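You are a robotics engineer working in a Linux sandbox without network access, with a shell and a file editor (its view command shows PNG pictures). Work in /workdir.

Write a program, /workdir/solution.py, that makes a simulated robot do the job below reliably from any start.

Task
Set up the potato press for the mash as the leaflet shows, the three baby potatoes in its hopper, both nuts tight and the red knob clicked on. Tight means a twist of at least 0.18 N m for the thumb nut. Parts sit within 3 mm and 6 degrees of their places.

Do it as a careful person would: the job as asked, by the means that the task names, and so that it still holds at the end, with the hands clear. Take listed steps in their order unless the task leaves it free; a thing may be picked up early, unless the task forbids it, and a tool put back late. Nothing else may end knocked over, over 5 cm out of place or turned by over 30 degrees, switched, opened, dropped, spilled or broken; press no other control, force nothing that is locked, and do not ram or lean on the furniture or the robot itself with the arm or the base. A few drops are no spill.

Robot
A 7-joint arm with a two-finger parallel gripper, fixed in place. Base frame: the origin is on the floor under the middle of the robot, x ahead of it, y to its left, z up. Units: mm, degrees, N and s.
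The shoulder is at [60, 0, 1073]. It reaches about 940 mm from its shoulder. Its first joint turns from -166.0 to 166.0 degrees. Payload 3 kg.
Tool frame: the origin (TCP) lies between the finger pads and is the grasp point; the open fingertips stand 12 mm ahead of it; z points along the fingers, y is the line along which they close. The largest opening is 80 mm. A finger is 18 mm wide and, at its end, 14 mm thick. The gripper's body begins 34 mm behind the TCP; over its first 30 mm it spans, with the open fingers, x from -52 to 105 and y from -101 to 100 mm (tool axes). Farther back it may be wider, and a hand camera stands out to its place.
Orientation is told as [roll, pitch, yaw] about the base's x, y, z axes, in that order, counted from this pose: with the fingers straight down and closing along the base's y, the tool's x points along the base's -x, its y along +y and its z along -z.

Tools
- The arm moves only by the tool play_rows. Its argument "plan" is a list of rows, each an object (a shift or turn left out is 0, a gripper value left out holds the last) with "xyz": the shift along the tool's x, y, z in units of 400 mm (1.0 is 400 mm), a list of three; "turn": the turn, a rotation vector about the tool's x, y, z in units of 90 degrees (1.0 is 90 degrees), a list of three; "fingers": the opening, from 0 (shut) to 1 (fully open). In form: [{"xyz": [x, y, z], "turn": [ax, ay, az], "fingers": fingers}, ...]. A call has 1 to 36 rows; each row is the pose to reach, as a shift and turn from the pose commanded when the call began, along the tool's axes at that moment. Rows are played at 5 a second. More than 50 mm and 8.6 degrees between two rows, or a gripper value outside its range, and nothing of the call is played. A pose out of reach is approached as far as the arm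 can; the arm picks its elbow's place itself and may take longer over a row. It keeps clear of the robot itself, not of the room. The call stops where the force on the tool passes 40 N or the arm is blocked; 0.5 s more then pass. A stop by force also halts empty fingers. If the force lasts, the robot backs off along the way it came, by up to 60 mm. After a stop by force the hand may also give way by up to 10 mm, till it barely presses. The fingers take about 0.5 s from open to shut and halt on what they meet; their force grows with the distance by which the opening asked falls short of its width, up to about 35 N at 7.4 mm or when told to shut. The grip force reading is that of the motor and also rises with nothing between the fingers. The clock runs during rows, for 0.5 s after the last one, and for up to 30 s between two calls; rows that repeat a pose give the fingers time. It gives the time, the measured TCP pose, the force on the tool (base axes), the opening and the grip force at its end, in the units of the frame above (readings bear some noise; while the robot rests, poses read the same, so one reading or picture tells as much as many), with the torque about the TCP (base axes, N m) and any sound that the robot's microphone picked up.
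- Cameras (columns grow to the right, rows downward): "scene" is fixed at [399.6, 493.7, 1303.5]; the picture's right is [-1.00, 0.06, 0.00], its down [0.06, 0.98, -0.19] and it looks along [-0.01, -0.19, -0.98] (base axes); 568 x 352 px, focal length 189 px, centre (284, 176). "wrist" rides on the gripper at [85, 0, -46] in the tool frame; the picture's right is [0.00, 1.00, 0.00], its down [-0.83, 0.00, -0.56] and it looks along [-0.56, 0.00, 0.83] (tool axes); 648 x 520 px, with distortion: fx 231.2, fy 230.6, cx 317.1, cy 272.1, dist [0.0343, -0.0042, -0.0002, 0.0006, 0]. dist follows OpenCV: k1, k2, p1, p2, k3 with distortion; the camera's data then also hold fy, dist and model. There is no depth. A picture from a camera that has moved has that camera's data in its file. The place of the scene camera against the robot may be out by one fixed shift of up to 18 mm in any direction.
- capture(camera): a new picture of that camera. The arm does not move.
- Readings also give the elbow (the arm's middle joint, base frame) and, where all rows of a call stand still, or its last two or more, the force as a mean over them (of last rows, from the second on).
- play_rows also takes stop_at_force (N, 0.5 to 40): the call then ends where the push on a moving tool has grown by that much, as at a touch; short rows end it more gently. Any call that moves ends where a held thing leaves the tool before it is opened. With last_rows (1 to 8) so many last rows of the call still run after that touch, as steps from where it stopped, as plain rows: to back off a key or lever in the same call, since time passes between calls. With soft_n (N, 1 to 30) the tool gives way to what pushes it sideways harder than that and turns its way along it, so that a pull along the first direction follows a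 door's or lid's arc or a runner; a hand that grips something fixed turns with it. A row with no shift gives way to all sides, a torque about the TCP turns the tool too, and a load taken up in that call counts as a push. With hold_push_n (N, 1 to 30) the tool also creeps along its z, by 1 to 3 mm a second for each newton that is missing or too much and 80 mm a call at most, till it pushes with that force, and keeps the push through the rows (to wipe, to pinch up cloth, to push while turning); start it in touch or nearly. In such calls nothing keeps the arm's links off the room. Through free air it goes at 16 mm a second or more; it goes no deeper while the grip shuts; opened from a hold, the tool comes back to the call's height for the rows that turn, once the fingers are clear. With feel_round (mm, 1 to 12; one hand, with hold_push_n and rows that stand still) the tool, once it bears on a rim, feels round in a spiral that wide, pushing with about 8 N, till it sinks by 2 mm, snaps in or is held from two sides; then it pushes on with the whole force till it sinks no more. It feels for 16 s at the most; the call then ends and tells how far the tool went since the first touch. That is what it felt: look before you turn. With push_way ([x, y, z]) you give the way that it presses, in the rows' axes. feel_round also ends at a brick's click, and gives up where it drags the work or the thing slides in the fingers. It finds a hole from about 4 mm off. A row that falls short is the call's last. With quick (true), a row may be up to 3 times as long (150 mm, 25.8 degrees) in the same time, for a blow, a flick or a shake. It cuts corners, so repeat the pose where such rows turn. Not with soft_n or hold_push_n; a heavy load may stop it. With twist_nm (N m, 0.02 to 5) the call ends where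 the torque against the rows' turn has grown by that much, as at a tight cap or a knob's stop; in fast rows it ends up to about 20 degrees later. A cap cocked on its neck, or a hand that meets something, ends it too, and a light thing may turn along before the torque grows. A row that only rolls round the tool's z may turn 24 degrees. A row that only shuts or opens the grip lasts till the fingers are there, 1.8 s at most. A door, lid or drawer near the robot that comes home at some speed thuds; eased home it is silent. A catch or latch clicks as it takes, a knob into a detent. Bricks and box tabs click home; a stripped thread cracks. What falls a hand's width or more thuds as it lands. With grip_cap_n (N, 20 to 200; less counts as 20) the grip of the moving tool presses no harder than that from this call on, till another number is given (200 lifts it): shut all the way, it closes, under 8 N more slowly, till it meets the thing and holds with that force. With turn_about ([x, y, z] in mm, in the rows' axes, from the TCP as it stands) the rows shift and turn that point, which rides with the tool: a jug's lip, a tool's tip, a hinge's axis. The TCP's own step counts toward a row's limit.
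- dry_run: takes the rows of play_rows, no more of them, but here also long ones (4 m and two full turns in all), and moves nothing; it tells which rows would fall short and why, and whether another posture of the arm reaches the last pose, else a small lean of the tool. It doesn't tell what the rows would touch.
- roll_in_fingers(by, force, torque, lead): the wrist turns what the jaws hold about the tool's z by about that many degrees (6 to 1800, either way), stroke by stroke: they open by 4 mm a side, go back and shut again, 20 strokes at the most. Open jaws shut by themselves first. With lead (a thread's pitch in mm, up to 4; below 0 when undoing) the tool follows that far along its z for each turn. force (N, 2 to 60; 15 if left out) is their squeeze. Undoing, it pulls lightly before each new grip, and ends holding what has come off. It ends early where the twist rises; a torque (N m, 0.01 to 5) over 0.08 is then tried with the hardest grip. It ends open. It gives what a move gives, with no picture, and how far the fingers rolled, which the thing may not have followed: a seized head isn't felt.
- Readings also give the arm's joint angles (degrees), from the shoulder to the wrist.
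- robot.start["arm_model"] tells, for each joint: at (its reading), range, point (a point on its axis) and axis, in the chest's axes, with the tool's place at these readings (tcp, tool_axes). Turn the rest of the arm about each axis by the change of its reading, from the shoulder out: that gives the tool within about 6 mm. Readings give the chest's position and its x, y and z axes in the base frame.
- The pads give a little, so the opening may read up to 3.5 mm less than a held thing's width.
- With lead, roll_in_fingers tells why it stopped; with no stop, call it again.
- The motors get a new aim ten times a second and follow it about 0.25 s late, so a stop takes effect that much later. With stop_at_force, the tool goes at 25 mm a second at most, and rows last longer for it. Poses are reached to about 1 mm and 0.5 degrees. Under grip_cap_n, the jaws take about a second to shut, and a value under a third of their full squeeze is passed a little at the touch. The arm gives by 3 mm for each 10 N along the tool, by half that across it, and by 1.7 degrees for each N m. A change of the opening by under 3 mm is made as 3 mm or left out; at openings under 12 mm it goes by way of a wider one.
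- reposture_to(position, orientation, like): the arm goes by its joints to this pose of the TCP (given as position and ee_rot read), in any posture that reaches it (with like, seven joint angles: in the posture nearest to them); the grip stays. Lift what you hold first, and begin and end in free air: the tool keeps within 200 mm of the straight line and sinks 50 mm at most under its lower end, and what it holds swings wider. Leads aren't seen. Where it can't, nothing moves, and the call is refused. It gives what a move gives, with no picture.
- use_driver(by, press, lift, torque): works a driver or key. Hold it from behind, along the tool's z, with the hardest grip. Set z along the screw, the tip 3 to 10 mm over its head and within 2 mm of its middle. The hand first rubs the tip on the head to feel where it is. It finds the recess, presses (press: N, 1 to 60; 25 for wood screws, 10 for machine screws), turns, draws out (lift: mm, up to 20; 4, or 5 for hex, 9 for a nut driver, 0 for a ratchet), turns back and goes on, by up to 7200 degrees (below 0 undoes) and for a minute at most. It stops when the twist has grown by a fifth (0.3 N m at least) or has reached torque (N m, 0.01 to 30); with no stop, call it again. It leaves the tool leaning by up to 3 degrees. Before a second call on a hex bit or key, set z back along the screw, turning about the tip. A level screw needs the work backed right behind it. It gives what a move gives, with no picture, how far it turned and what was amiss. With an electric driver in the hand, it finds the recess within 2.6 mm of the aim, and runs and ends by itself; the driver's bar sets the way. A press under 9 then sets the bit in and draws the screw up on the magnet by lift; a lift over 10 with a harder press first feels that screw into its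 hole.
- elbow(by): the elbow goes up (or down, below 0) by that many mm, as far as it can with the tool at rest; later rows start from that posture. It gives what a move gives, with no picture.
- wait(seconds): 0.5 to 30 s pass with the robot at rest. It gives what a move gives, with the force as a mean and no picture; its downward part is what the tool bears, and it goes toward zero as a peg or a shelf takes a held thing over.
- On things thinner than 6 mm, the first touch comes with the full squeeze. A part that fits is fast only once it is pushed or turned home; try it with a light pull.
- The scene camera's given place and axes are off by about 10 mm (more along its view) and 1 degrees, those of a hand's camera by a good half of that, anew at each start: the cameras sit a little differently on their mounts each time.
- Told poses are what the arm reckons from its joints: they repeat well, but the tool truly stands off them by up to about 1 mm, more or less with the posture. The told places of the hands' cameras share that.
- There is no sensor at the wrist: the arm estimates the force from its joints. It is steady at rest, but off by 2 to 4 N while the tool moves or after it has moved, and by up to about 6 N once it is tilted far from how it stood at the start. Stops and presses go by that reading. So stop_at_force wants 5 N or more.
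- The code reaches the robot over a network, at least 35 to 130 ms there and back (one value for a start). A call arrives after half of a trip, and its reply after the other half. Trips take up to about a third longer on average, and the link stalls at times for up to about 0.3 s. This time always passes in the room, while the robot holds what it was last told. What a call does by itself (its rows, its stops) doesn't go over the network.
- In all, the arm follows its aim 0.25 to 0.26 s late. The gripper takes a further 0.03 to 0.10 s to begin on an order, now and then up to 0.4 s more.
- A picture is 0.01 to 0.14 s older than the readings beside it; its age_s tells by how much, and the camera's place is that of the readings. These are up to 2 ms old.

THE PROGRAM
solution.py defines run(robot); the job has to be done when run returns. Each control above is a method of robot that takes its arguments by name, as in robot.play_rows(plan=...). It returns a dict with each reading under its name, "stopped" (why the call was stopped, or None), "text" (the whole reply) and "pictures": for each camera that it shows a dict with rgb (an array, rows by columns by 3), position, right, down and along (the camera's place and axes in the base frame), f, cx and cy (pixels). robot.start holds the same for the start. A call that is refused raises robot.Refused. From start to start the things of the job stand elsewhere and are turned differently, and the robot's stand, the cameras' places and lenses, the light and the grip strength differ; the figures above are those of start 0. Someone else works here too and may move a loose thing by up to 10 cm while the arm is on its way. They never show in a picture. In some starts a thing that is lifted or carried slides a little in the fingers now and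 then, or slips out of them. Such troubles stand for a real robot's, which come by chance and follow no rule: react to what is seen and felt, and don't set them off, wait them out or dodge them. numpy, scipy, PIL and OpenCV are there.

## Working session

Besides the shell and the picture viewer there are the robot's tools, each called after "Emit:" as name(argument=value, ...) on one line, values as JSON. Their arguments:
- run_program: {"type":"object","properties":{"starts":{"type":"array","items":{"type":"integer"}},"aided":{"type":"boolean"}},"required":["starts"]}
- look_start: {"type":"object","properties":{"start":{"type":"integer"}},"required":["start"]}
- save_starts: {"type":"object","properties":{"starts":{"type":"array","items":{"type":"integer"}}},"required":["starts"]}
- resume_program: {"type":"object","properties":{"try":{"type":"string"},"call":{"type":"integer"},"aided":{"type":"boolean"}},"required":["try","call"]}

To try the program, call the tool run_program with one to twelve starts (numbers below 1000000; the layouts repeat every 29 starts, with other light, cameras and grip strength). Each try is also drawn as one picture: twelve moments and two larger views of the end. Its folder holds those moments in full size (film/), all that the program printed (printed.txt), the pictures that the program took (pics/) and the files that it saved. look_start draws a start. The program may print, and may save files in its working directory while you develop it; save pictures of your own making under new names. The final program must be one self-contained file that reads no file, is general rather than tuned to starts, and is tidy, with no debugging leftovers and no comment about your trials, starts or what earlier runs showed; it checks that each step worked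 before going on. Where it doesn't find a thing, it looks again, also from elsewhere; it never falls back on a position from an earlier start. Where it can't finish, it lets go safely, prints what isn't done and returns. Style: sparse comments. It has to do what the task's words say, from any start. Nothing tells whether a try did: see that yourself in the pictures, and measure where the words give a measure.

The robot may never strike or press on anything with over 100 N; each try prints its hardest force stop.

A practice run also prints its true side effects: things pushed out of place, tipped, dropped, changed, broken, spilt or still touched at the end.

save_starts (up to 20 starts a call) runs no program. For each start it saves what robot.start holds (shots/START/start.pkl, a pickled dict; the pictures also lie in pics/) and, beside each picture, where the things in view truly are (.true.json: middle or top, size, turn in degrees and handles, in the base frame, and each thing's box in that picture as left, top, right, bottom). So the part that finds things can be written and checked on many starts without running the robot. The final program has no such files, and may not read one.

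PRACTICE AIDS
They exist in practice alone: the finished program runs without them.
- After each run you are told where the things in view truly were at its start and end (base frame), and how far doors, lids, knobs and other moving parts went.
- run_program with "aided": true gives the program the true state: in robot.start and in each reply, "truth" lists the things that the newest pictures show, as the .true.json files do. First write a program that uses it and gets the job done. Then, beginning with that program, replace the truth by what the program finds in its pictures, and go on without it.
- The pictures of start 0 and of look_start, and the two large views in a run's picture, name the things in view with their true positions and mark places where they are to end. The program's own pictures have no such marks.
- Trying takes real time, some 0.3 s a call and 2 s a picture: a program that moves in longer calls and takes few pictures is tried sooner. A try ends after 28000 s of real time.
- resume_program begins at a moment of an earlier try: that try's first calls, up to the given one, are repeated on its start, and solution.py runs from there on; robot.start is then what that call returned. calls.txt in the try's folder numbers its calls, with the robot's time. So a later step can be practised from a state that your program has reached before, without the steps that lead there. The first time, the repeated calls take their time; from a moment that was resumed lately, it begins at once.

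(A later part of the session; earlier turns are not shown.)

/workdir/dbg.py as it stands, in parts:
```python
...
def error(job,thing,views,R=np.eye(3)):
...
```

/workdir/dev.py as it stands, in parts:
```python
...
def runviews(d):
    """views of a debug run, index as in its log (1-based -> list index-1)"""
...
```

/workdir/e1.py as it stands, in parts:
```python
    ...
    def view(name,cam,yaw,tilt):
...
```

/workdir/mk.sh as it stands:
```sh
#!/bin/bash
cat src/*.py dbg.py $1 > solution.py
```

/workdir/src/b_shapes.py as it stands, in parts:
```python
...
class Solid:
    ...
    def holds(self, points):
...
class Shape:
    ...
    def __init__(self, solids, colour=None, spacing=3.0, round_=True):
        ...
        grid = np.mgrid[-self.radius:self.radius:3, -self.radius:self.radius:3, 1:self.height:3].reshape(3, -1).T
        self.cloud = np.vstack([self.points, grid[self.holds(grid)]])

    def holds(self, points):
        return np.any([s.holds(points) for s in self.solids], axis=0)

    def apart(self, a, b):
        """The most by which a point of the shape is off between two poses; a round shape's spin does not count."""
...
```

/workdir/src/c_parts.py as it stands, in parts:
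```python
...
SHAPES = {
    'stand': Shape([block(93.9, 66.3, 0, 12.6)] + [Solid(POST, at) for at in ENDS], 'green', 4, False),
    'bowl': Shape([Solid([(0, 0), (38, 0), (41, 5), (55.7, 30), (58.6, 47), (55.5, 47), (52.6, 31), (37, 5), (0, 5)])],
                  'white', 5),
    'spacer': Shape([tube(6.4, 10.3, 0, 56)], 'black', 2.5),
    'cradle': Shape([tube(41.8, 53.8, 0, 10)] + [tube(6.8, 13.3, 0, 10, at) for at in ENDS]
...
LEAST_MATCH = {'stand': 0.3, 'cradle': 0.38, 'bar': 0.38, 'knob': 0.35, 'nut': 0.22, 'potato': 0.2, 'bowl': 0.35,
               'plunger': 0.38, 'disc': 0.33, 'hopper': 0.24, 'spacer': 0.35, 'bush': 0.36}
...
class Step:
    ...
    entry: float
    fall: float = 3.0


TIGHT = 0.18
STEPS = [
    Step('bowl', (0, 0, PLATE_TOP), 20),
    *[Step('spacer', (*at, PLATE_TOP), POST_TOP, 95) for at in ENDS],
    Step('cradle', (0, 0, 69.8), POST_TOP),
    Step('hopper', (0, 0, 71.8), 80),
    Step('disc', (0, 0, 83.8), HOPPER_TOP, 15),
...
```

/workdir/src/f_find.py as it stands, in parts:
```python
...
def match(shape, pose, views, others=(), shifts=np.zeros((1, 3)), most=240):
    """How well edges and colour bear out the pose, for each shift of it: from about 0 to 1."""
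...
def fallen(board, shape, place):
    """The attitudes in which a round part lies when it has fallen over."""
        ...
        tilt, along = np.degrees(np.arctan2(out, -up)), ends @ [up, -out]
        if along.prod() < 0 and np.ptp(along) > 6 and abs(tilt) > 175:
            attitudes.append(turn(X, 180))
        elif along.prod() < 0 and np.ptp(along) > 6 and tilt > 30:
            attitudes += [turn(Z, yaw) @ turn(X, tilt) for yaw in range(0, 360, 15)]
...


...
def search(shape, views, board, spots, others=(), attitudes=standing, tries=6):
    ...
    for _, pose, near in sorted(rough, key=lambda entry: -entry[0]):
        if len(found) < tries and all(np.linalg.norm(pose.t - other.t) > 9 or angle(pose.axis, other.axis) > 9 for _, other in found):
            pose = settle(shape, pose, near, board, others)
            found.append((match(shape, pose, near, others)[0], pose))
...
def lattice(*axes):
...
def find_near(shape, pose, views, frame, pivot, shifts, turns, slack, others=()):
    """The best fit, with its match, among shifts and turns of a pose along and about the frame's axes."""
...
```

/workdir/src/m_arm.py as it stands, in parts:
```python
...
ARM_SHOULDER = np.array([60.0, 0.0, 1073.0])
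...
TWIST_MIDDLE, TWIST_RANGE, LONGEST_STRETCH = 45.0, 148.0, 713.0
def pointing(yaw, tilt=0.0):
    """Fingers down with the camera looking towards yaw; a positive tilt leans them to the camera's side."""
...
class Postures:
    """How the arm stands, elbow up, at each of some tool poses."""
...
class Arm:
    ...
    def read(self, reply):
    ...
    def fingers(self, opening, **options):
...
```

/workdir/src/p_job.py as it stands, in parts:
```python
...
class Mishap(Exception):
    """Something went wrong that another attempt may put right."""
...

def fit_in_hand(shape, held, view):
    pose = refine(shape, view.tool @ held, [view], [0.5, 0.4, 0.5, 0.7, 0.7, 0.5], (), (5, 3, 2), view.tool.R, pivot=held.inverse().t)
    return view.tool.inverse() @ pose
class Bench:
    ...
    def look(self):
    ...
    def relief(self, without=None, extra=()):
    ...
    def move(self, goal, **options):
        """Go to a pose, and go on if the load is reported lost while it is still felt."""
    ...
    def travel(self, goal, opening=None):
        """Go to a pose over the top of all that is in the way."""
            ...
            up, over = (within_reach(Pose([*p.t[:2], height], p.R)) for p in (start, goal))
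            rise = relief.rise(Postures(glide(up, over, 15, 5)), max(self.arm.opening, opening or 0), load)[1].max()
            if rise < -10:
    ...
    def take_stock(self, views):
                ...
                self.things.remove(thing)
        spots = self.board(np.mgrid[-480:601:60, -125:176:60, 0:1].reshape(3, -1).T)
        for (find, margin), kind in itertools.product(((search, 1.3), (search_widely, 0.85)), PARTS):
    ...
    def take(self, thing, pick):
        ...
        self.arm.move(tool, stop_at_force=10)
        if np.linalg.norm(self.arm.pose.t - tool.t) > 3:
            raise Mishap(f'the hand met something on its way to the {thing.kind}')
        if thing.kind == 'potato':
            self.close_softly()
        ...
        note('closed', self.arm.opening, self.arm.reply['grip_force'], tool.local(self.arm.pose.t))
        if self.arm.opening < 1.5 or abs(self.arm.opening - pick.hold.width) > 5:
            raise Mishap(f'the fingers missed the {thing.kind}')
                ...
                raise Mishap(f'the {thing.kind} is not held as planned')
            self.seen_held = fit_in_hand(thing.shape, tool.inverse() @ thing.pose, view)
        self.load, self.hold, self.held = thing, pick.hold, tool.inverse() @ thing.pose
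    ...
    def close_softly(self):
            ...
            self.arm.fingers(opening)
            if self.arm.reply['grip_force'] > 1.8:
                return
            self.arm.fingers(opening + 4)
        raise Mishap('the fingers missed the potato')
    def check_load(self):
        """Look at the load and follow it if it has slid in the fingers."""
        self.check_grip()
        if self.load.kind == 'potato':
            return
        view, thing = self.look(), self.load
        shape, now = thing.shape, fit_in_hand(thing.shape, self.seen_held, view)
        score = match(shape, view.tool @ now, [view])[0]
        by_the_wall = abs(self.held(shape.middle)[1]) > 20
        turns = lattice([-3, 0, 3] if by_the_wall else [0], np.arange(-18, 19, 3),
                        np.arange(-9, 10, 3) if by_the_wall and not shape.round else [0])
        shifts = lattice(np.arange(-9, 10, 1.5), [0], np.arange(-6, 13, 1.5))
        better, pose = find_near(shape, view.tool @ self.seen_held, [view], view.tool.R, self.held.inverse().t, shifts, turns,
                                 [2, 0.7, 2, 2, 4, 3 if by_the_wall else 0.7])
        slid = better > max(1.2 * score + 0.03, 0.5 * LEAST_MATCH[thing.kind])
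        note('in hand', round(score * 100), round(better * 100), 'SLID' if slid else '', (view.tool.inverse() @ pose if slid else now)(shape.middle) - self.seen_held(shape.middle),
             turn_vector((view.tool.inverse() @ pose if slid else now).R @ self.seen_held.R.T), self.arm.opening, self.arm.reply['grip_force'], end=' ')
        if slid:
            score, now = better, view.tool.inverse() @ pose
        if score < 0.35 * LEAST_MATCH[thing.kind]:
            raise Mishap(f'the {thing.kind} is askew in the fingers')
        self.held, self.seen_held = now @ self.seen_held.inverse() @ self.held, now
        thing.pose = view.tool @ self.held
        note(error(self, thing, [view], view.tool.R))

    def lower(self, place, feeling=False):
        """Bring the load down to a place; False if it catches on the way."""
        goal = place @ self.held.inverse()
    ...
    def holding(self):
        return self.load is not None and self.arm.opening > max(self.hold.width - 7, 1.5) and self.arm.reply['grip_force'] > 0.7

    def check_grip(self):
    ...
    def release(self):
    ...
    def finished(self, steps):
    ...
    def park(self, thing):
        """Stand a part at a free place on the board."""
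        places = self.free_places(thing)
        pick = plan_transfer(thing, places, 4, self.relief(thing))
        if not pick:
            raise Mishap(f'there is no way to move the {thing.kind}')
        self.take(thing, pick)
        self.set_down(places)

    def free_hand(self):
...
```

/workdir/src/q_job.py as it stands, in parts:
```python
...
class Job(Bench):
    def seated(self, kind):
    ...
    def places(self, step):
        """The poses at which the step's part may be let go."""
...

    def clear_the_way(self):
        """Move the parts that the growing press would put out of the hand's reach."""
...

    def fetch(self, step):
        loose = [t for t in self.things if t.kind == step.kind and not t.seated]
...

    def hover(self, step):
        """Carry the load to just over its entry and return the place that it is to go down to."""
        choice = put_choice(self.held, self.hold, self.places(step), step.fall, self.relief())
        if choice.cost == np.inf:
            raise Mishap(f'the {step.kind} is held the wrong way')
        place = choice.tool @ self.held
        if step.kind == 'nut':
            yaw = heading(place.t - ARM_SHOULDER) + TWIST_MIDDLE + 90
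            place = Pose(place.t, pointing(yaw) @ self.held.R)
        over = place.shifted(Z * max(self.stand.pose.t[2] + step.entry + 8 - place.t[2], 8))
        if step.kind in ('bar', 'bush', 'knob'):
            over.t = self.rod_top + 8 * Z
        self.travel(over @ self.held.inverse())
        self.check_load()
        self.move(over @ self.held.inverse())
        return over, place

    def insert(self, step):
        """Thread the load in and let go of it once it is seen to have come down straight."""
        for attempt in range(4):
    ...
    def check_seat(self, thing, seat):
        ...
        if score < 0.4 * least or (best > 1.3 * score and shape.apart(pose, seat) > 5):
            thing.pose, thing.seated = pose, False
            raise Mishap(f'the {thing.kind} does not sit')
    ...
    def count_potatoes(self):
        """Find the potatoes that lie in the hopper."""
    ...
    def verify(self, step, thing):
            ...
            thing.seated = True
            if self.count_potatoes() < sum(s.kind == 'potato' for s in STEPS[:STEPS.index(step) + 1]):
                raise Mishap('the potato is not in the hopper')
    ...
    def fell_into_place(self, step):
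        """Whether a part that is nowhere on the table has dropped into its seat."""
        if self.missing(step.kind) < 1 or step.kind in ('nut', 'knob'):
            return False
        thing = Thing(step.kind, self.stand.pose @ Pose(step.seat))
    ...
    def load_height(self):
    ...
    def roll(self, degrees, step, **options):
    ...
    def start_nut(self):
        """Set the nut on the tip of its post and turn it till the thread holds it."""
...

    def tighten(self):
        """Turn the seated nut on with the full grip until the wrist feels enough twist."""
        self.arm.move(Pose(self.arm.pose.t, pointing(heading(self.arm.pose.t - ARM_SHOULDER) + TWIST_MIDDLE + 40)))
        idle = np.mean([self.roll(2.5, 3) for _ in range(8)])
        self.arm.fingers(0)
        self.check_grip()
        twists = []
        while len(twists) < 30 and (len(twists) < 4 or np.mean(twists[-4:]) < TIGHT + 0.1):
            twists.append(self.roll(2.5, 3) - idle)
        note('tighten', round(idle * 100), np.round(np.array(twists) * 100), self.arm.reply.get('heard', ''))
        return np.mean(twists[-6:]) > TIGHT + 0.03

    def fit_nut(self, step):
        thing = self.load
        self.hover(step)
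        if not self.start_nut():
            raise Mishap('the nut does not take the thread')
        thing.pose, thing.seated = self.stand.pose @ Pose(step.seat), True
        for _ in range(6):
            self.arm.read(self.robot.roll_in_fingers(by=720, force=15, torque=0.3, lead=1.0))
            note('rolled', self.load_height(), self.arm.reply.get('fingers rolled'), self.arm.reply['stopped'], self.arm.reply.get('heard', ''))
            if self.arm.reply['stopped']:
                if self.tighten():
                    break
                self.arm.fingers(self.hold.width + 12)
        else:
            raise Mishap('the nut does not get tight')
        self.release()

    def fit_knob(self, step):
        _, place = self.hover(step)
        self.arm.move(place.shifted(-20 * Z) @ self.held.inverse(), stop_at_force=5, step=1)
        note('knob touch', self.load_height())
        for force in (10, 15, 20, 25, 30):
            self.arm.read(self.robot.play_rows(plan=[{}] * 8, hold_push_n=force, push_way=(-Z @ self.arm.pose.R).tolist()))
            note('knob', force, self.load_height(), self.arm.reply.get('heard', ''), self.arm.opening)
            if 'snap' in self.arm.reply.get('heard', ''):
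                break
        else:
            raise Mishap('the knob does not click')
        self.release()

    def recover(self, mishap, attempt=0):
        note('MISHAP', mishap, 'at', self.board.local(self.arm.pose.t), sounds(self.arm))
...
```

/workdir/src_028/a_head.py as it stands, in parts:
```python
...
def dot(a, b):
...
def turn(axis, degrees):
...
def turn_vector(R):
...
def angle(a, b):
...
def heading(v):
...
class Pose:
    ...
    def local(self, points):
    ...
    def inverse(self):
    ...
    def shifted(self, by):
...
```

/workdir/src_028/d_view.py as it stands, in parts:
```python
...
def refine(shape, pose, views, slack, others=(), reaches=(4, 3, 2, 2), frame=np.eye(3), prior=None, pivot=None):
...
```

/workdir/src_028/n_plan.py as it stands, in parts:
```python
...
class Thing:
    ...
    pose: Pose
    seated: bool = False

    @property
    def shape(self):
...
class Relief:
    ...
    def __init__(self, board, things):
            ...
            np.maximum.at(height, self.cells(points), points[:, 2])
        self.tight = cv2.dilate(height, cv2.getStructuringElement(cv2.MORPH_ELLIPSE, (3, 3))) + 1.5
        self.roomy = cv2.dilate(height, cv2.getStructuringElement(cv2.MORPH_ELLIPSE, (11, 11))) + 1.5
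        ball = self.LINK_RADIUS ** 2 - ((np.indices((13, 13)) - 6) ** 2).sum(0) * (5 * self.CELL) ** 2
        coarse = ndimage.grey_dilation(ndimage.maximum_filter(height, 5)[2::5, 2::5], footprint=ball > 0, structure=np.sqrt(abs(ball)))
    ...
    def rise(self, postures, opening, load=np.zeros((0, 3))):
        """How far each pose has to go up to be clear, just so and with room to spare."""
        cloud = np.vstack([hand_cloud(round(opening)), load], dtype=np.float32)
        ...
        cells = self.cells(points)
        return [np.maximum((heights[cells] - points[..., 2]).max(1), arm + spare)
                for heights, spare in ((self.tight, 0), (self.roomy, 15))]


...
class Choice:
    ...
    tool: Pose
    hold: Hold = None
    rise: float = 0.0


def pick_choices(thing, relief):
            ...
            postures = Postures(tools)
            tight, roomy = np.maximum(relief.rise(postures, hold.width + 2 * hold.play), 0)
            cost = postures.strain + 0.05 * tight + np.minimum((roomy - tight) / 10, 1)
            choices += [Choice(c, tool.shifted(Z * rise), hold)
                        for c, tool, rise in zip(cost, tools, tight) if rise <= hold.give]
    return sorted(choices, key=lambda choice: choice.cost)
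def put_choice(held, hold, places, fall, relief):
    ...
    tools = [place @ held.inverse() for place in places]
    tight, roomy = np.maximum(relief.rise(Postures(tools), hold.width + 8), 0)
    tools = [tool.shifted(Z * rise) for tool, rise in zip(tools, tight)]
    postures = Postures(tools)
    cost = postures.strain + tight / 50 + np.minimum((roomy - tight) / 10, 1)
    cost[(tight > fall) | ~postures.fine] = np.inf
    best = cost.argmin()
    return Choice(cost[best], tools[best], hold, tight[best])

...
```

```bash
cd /workdir && cat > ed.py <<'E'
def sub(f,a,b,n=1):
    f='/workdir/src/'+f; s=open(f).read(); assert s.count(a)>=1,(f,a); open(f,'w').write(s.replace(a,b) if n==0 else s.replace(a,b,n))
def between(f,a,b,new):
    f='/workdir/src/'+f; s=open(f).read(); i=s.index(a); j=s.index(b,i) if b else len(s); open(f,'w').write(s[:i]+new+s[j:])
E
python3 - <<'E'
from ed import *
sub('b_shapes.py','''        self.cloud = np.vstack([self.points, grid[self.holds(grid)]])
''','''        self.cloud = np.vstack([self.points, grid[self.holds(grid)]])
        self.flip = Pose(Z * self.height, turn(X, 180))
        self.reversible = cKDTree(self.points).query(self.flip(self.points))[0].max() < spacing
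''')
sub('f_find.py',"and abs(tilt) > 175:","and abs(tilt) > 175 and not shape.reversible:")
sub('f_find.py',"np.ptp(along) > 6 and tilt > 30:","np.ptp(along) > 6 and 30 < tilt < 175:")
# graded clearance
sub('n_plan.py','''        self.tight = cv2.dilate(height, cv2.getStructuringElement(cv2.MORPH_ELLIPSE, (3, 3))) + 1.5
        self.roomy = cv2.dilate(height, cv2.getStructuringElement(cv2.MORPH_ELLIPSE, (11, 11))) + 1.5
''','''        self.grown = [cv2.dilate(height, cv2.getStructuringElement(cv2.MORPH_ELLIPSE, (size, size))) + 1.5 for size in (3, 7, 13)]
''')
sub('n_plan.py','"""How far each pose has to go up to be clear, just so and with room to spare."""','"""How far each pose has to go up to be clear: just so, with a little room and with plenty."""')
sub('n_plan.py','''        return [np.maximum((heights[cells] - points[..., 2]).max(1), arm + spare)
                for heights, spare in ((self.tight, 0), (self.roomy, 15))]
''','''        return np.array([np.maximum((heights[cells] - points[..., 2]).max(1), arm + spare)
                         for heights, spare in zip(self.grown, (0, 7, 15))])

    def fit(self, postures, opening):
        """How far each pose has to go up, and a cost for how cramped it is then."""
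        rise = np.maximum(self.rise(postures, opening), 0)
        return rise[0], [1.0, 0.5] @ np.minimum((rise[1:] - rise[0]) / 8, 1)
''')
sub('n_plan.py','''            tight, roomy = np.maximum(relief.rise(postures, hold.width + 2 * hold.play), 0)
            cost = postures.strain + 0.05 * tight + np.minimum((roomy - tight) / 10, 1)
            choices += [Choice(c, tool.shifted(Z * rise), hold)
                        for c, tool, rise in zip(cost, tools, tight) if rise <= hold.give]''','''            rises, cramp = relief.fit(postures, hold.width + 2 * hold.play)
            cost = postures.strain + 0.05 * rises + cramp
            for blocked in thing.blocked:
                cost += 3 * (dot(postures.R[:, :, 1], blocked.R[:, 1]) ** 2 > 0.9)
            choices += [Choice(c, tool.shifted(Z * rise), hold) for c, tool, rise in zip(cost, tools, rises) if rise <= hold.give]''')
sub('n_plan.py','''    tight, roomy = np.maximum(relief.rise(Postures(tools), hold.width + 8), 0)
    tools = [tool.shifted(Z * rise) for tool, rise in zip(tools, tight)]
    postures = Postures(tools)
    cost = postures.strain + tight / 50 + np.minimum((roomy - tight) / 10, 1)
    cost[(tight > fall) | ~postures.fine] = np.inf
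    best = cost.argmin()
    return Choice(cost[best], tools[best], hold, tight[best])''','''    rises, cramp = relief.fit(Postures(tools), hold.width + 8)
    tools = [tool.shifted(Z * rise) for tool, rise in zip(tools, rises)]
    postures = Postures(tools)
    cost = np.where((rises <= fall) & postures.fine, postures.strain + rises / 50 + cramp, np.inf)
    return Choice(cost.min(), tools[cost.argmin()], hold)''')
sub('n_plan.py','''    hold: Hold = None
    rise: float = 0.0
''','''    hold: Hold
''')
sub('n_plan.py','''    seated: bool = False
''','''    seated: bool = False
    blocked: tuple = ()
''')
sub('p_job.py',"load)[1].max()","load).max()")
sub('p_job.py','''        if np.linalg.norm(self.arm.pose.t - tool.t) > 3:
''','''        if np.linalg.norm(self.arm.pose.t - tool.t) > 3:
            thing.blocked += (tool,)
''')
sub('p_job.py',"abs(self.arm.opening - pick.hold.width) > 5:","abs(self.arm.opening - pick.hold.width) > (8 if thing.kind == 'potato' else 5):")
sub('p_job.py','''            if self.arm.reply['grip_force'] > 1.8:
                return
''','''            self.arm.read(self.robot.wait(seconds=0.5))
            if self.arm.reply['grip_force'] > 1.8:
                return
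''')
sub('p_job.py',"self.arm.opening > max(self.hold.width - 7, 1.5)","self.arm.opening > max(self.hold.width - 9, 1.5)")
between('p_job.py','        view, thing = self.look(), self.load\n        shape, now','        self.held, self.seen_held = now @','''        view, thing = self.look(), self.load
        thing.pose = view.tool @ self.held
        shape, others, least = thing.shape, self.others(thing), LEAST_MATCH[thing.kind]
        now = fit_in_hand(shape, self.seen_held, view, others)
        score = match(shape, view.tool @ now, [view], others)[0]
        by_the_wall = abs(self.held(shape.middle)[1]) > 20
        turns = lattice([-3, 0, 3] if by_the_wall else [0], np.arange(-18, 19, 3),
                        np.arange(-9, 10, 3) if by_the_wall and not shape.round else [0])
        note('in hand', round(score * 100), end=' ')
        for sideways in (0, 9):
            shifts = lattice(np.arange(-sideways, sideways + 1, 1.5), [0], np.arange(-6, 13, 1.0))
            slack = [0.5 + sideways / 6, 0.7, 2, 2, 4, 3 if by_the_wall else 0.7]
            better, pose = find_near(shape, view.tool @ self.seen_held, [view], view.tool.R, self.held.inverse().t, shifts, turns,
                                     slack, others)
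            note(round(better * 100), end=' ')
            if better > max(1.2 * score + 0.03, 0.5 * least):
                score, now = better, view.tool.inverse() @ pose
                note('SLID', end=' ')
        note(now(shape.middle) - self.seen_held(shape.middle), turn_vector(now.R @ self.seen_held.R.T), self.arm.opening, end=' ')
        if score < 0.25 * least:
            raise Mishap(f'the {thing.kind} is askew in the fingers')
''')
sub('p_job.py','''def fit_in_hand(shape, held, view):
    pose = refine(shape, view.tool @ held, [view], [0.5, 0.4, 0.5, 0.7, 0.7, 0.5], (), (5, 3, 2), view.tool.R, pivot=held.inverse().t)''',
'''def fit_in_hand(shape, held, view, others):
    slack = [0.5, 0.4, 0.5, 0.7, 0.7, 0.5]
    pose = refine(shape, view.tool @ held, [view], slack, others, (5, 3, 2), view.tool.R, pivot=held.inverse().t)''')
sub('p_job.py',"fit_in_hand(thing.shape, tool.inverse() @ thing.pose, view)","fit_in_hand(thing.shape, tool.inverse() @ thing.pose, view, others)")
sub('p_job.py',"np.mgrid[-480:601:60, -125:176:60, 0:1]","np.mgrid[-540:601:60, -125:236:60, 0:1]")
sub('p_job.py','''        pick = plan_transfer(thing, places, 4, self.relief(thing))
        if not pick:
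''','''        pick = plan_transfer(thing, places, 4, self.relief(thing))
        if not pick and thing.shape.reversible:
            thing.pose = thing.pose @ thing.shape.flip
            pick = plan_transfer(thing, places, 4, self.relief(thing))
        if not pick:
''')
between('q_job.py','    def clear_the_way(self):','    def fetch','''    def in_the_way(self, thing):
        """Whether the growing press would put a loose part out of the hand's reach before its turn has come."""
        if thing.seated or np.linalg.norm(self.stand.pose.local(thing.middle)[:2]) > 170:
            return False
        before = STEPS[:max(k for k, step in enumerate(STEPS) if step.kind == thing.kind)]
        still_loose = [t for t in self.things if t is not thing and all(step.kind != t.kind for step in before)]
        picks = pick_choices(thing, Relief(self.board, still_loose + self.finished(before)))
        return not picks or picks[0].cost > 1.2

    def clear_the_way(self):
        for attempt in range(4):
            try:
                for thing in list(filter(self.in_the_way, self.things)):
                    note('===== clear', thing.kind)
                    self.park(thing)
                return
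            except Mishap as mishap:
                self.recover(mishap, attempt)

''')
between('q_job.py','    def tighten(self):','    def recover','''    def tighten(self):
        """Turn the nut on with the full grip; True once the wrist, whose readings scatter, has felt enough twist."""
        self.arm.move(Pose(self.arm.pose.t, pointing(heading(self.arm.pose.t - ARM_SHOULDER) + TWIST_MIDDLE + 50)))
        idle = np.mean([self.roll(2.5, 3) for _ in range(12)])
        self.arm.fingers(0)
        self.check_grip()
        twists = [self.roll(2.5, 3) - idle for _ in range(6)]
        while len(twists) < 30 and np.mean(twists[-6:]) < TIGHT + 0.12:
            twists.append(self.roll(2.5, 3) - idle)
        note('tighten', round(idle * 100), np.round(np.array(twists) * 100), self.arm.reply.get('heard', ''))
        return len(twists) < 30 or np.mean(twists[-16:]) > TIGHT + 0.05

    def fit_nut(self, step):
        self.hover(step)
        if not self.start_nut():
            raise Mishap('the nut does not take the thread')
        self.load.pose, self.load.seated = self.stand.pose @ Pose(step.seat), True
        for turns in range(2, 18, 2):
            self.arm.read(self.robot.roll_in_fingers(by=720, force=15, torque=0.3, lead=PITCH))
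            note('rolled', self.load_height(), self.arm.reply.get('fingers rolled'), self.arm.reply['stopped'], self.arm.reply.get('heard', ''))
            if self.arm.reply['stopped'] or turns >= 6:
                if self.tighten():
                    return self.release()
                self.arm.fingers(self.hold.width + 12)
        raise Mishap('the nut does not get tight')

    def fit_knob(self, step):
        _, place = self.hover(step)
        self.arm.move(place.shifted(-20 * Z) @ self.held.inverse(), stop_at_force=5, step=1)
        touch = self.arm.pose
        note('knob touch', self.load_height())
        for force in (10, 15, 20, 25, 30, 40, 50):
            if force <= 30:
                self.arm.read(self.robot.play_rows(plan=[{}] * 8, hold_push_n=force, push_way=(-Z @ self.arm.pose.R).tolist()))
            else:
                self.arm.move(touch, step=5)
                self.arm.move(touch.shifted(-(4 + 0.3 * force) * Z), step=1 if force == 40 else 2.5)
            note('knob', force, self.load_height(), self.arm.reply.get('heard', ''), self.arm.opening, self.arm.force, self.arm.reply['stopped'])
            if 'snap' in self.arm.reply.get('heard', ''):
                self.load.seated = True
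                return self.release()
        raise Mishap('the knob does not click')

''')
sub('c_parts.py',"TIGHT = 0.18","TIGHT, PITCH = 0.18, 1.0")
E
python3 - <<'E'
import sys; sys.path.insert(0,'/workdir')
from dev import *
print({k:s.reversible for k,s in SHAPES.items()})
b=Pose([0,0,792])
for k,s in SHAPES.items(): print(k,sorted({round(angle(R[:,2],Z)) for R in fallen(b,s,np.zeros(3))}))
E
grep -h "knob" runs/029_start102/log.txt runs/029_start108/log.txt | cut -c1-80; grep -h "\] seat " runs/029_*/log.txt | wc -l
```

```text
{'stand': np.False_, 'bowl': np.False_, 'spacer': np.True_, 'cradle': np.True_, 'hopper': np.False_, 'disc': np.False_, 'potato': np.True_, 'plunger': np.False_, 'bar': np.True_, 'bush': np.False_, 'nut': np.False_, 'knob': np.False_}
stand []
bowl [180]
spacer [90]
cradle []
hopper [51, 90, 180]
disc [150, 180]
potato []
plunger [114, 180]
bar []
bush [63, 180]
nut [90, 180]
knob [88]
[12] found knob 84 [365.1 112.4  13.2] 0.0 ERR [-1.1  2.4 -0.4] t0
[118] ===== knob t 1219.1
[121] knob touch 200.0
[121] knob 10 199.1  41.0
[121] knob 15 198.7  41.0
[121] knob 20 197.9  41.0
[121] knob 25 197.4  41.0
[121] knob 30 197.5 snap 41.0
[12] found knob 88 [473.2  56.5   1.2] 0.0 ERR [-0.9 -0.1 -0.1] t0
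[84] ===== knob t 957.9
[87] knob touch 201.1
[87] knob 10 200.0  40.9
[87] knob 15 199.5  40.9
[87] knob 20 199.1  40.9
[87] knob 25 198.7  40.9
[87] knob 30 199.5 snap 40.9
122
```

```bash
cd /workdir && python3 - <<'E'
from ed import *
sub('c_parts.py','''    fall: float = 3.0

''','''    fall: float = 3.0

    @property
    def number(self):
        """How many parts of its kind are in place after this step."""
        return sum(step.kind == self.kind for step in STEPS[:STEPS.index(self) + 1])

''')
sub('c_parts.py',"TIGHT, PITCH = 0.18, 1.0","FASTENERS, TIGHT, PITCH = ('nut', 'knob'), 0.18, 1.0")
sub('f_find.py','''        if len(found) < tries and all(np.linalg.norm(pose.t - other.t) > 9 or angle(pose.axis, other.axis) > 9 for _, other in found):
''','''        known = any(other is shape and np.linalg.norm(pose(shape.middle) - where(shape.middle)) < 15 for other, where in others)
        tried = any(np.linalg.norm(pose.t - other.t) < 9 and angle(pose.axis, other.axis) < 9 for _, other in found)
        if len(found) < tries and not known and not tried:
''')
sub('q_job.py',"if self.count_potatoes() < sum(s.kind == 'potato' for s in STEPS[:STEPS.index(step) + 1]):","if self.count_potatoes() < step.number:")
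sub('q_job.py',"step.kind in ('nut', 'knob'):\n            return False","step.kind in FASTENERS:\n            return False")
sub('q_job.py',"thing.pose, thing.seated = pose, False","thing.pose, thing.seated = pose, thing.kind in FASTENERS")
sub('q_job.py','''            except Mishap as mishap:
                self.recover(mishap, attempt)
        raise''','''            except Mishap as mishap:
                if step.kind in FASTENERS and len(self.seated(step.kind)) == step.number:
                    raise
                self.recover(mishap, attempt)
        raise''')
sub('q_job.py','''        self.hover(step)
        if not self.start_nut():''','''        self.hover(step)
        grip = self.held.inverse()
        if np.linalg.norm(grip.t[:2]) > 2.5 or grip.t[2] > self.hold.at[2] + 5 or angle(grip.axis, -Z) > 4:
            raise Mishap('the nut has shifted in the fingers')
        if not self.start_nut():''')
between('q_job.py','    def hover(self, step):','    def insert','''    def hover(self, step):
        """Carry the load to just over its entry and return the place that it is to go down to."""
        for _ in range(3):
            choice = put_choice(self.held, self.hold, self.places(step), step.fall, self.relief())
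            if choice.cost == np.inf:
                raise Mishap(f'the {step.kind} is held the wrong way')
            place = choice.tool @ self.held
            if step.kind == 'nut':
                place.R = pointing(heading(place.t - ARM_SHOULDER) + TWIST_MIDDLE + 90) @ self.held.R
            over = place.shifted(Z * max(self.stand.pose.t[2] + step.entry + 8 - place.t[2], 8))
            if step.kind in ('bar', 'bush', 'knob'):
                over.t = self.rod_top + 8 * Z
            self.travel(over @ self.held.inverse())
            if self.check_load() < 3:
                break
        self.move(over @ self.held.inverse())
        return over, place

''')
sub('p_job.py','''        """Look at the load and follow it if it has slid in the fingers."""
        self.check_grip()
        if self.load.kind == 'potato':
            return
''','''        """Look at the load, follow it if it has slid in the fingers, and return by how much it has."""
        self.check_grip()
        if self.load.kind == 'potato':
            return 0.0
''')
sub('p_job.py','''        self.held, self.seen_held = now @ self.seen_held.inverse() @ self.held, now
        thing.pose = view.tool @ self.held
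        note(error(self, thing, [view], view.tool.R))
''','''        slide = shape.apart(now, self.seen_held)
        self.held, self.seen_held = now @ self.seen_held.inverse() @ self.held, now
        thing.pose = view.tool @ self.held
        note(error(self, thing, [view], view.tool.R))
        return slide
''')
E
cat > t22.py <<'E'
from dev import *
import dev
def note(*a,end='\n'): print(*a,end=end)
dev.note=note
exec(open('dbg.py').read().split('Bench.look=look')[1]); dev.error=error
class A: pass
class B(Bench):
    def __init__(s): s.phantoms=[]
    def check_grip(s): pass
for d,idx in (('029_start90',(15,48)),('029_start92',(41,)),('029_start89',(71,72)),('029_start102',(69,70)),('029_start101',(21,)),('028_start63',range(60,75))):
    V=runviews('runs/'+d)
    for i in idx:
        if i>len(V): break
        v=V[i]
        if v.load is None: continue
        b=B(); b.things=v.things; b.load=v.load; b.held=v.held; b.seen_held=v.seen_held; b.look=lambda:v; b.arm=A(); b.arm.opening=v.opening
        print(d,i,v.load.kind,end=' '); t=time.time()
        try: print('   slide',round(b.check_load(),1),round(time.time()-t,1))
        except Mishap as m: print(m)
E
python3 t22.py
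```

```text
029_start90 15 bowl in hand 24 46 SLID 49 [0.99 0.6  0.61] [-2.65  1.29  0.46] 5.3 ERR [-0.38 -1.02  1.49] t3
   slide 3.5 0.4
029_start90 48 disc in hand 1 58 SLID 58 [ 1.01 -0.27  7.13] [ 0.06  0.27 -0.03] 5.4 ERR [-0.08 -0.76  0.87] t1
   slide 7.2 0.4
029_start92 41 disc in hand 4 68 SLID 57 [1.54 0.07 5.99] [ 0.02 -0.02 -0.04] 5.6 ERR [-0.22 -0.95  0.61] t0
   slide 6.2 0.4
029_start89 71 bush in hand 26 27 27 [-0.34  0.05 -0.01] [ 0.06 -0.01  0.  ] 28.9 ERR [0.01 0.48 0.09] t0
   slide 0.3 0.4
029_start89 72 bush in hand 26 25 28 [0.03 0.22 0.12] [-0.16  0.2   0.  ] 28.9 ERR [-0.67  0.41 -0.02] t0
   slide 0.3 0.5
029_start102 69 bush in hand 46 46 50 [-0.23  0.2   0.14] [-0.08  0.07 -0.  ] 28.3 ERR [-1.31  1.49 -0.34] t0
   slide 0.3 0.5
029_start102 70 bush in hand 21 20 23 [-0.03 -0.24  0.12] [-0.02  0.18 -0.  ] 28.3 ERR [-1.74  1.27  0.34] t0
   slide 0.3 0.5
029_start101 21 bowl in hand 35 55 SLID 55 [ 1.04 -0.77  1.49] [-0.4  -0.62  1.47] 3.7 ERR [0.67 0.63 0.33] t1
   slide 2.2 0.5
```

```bash
cd /workdir && ./mk.sh && python3 -c "import ast;ast.parse(open('solution.py').read())"
```

```text
(no output)
```

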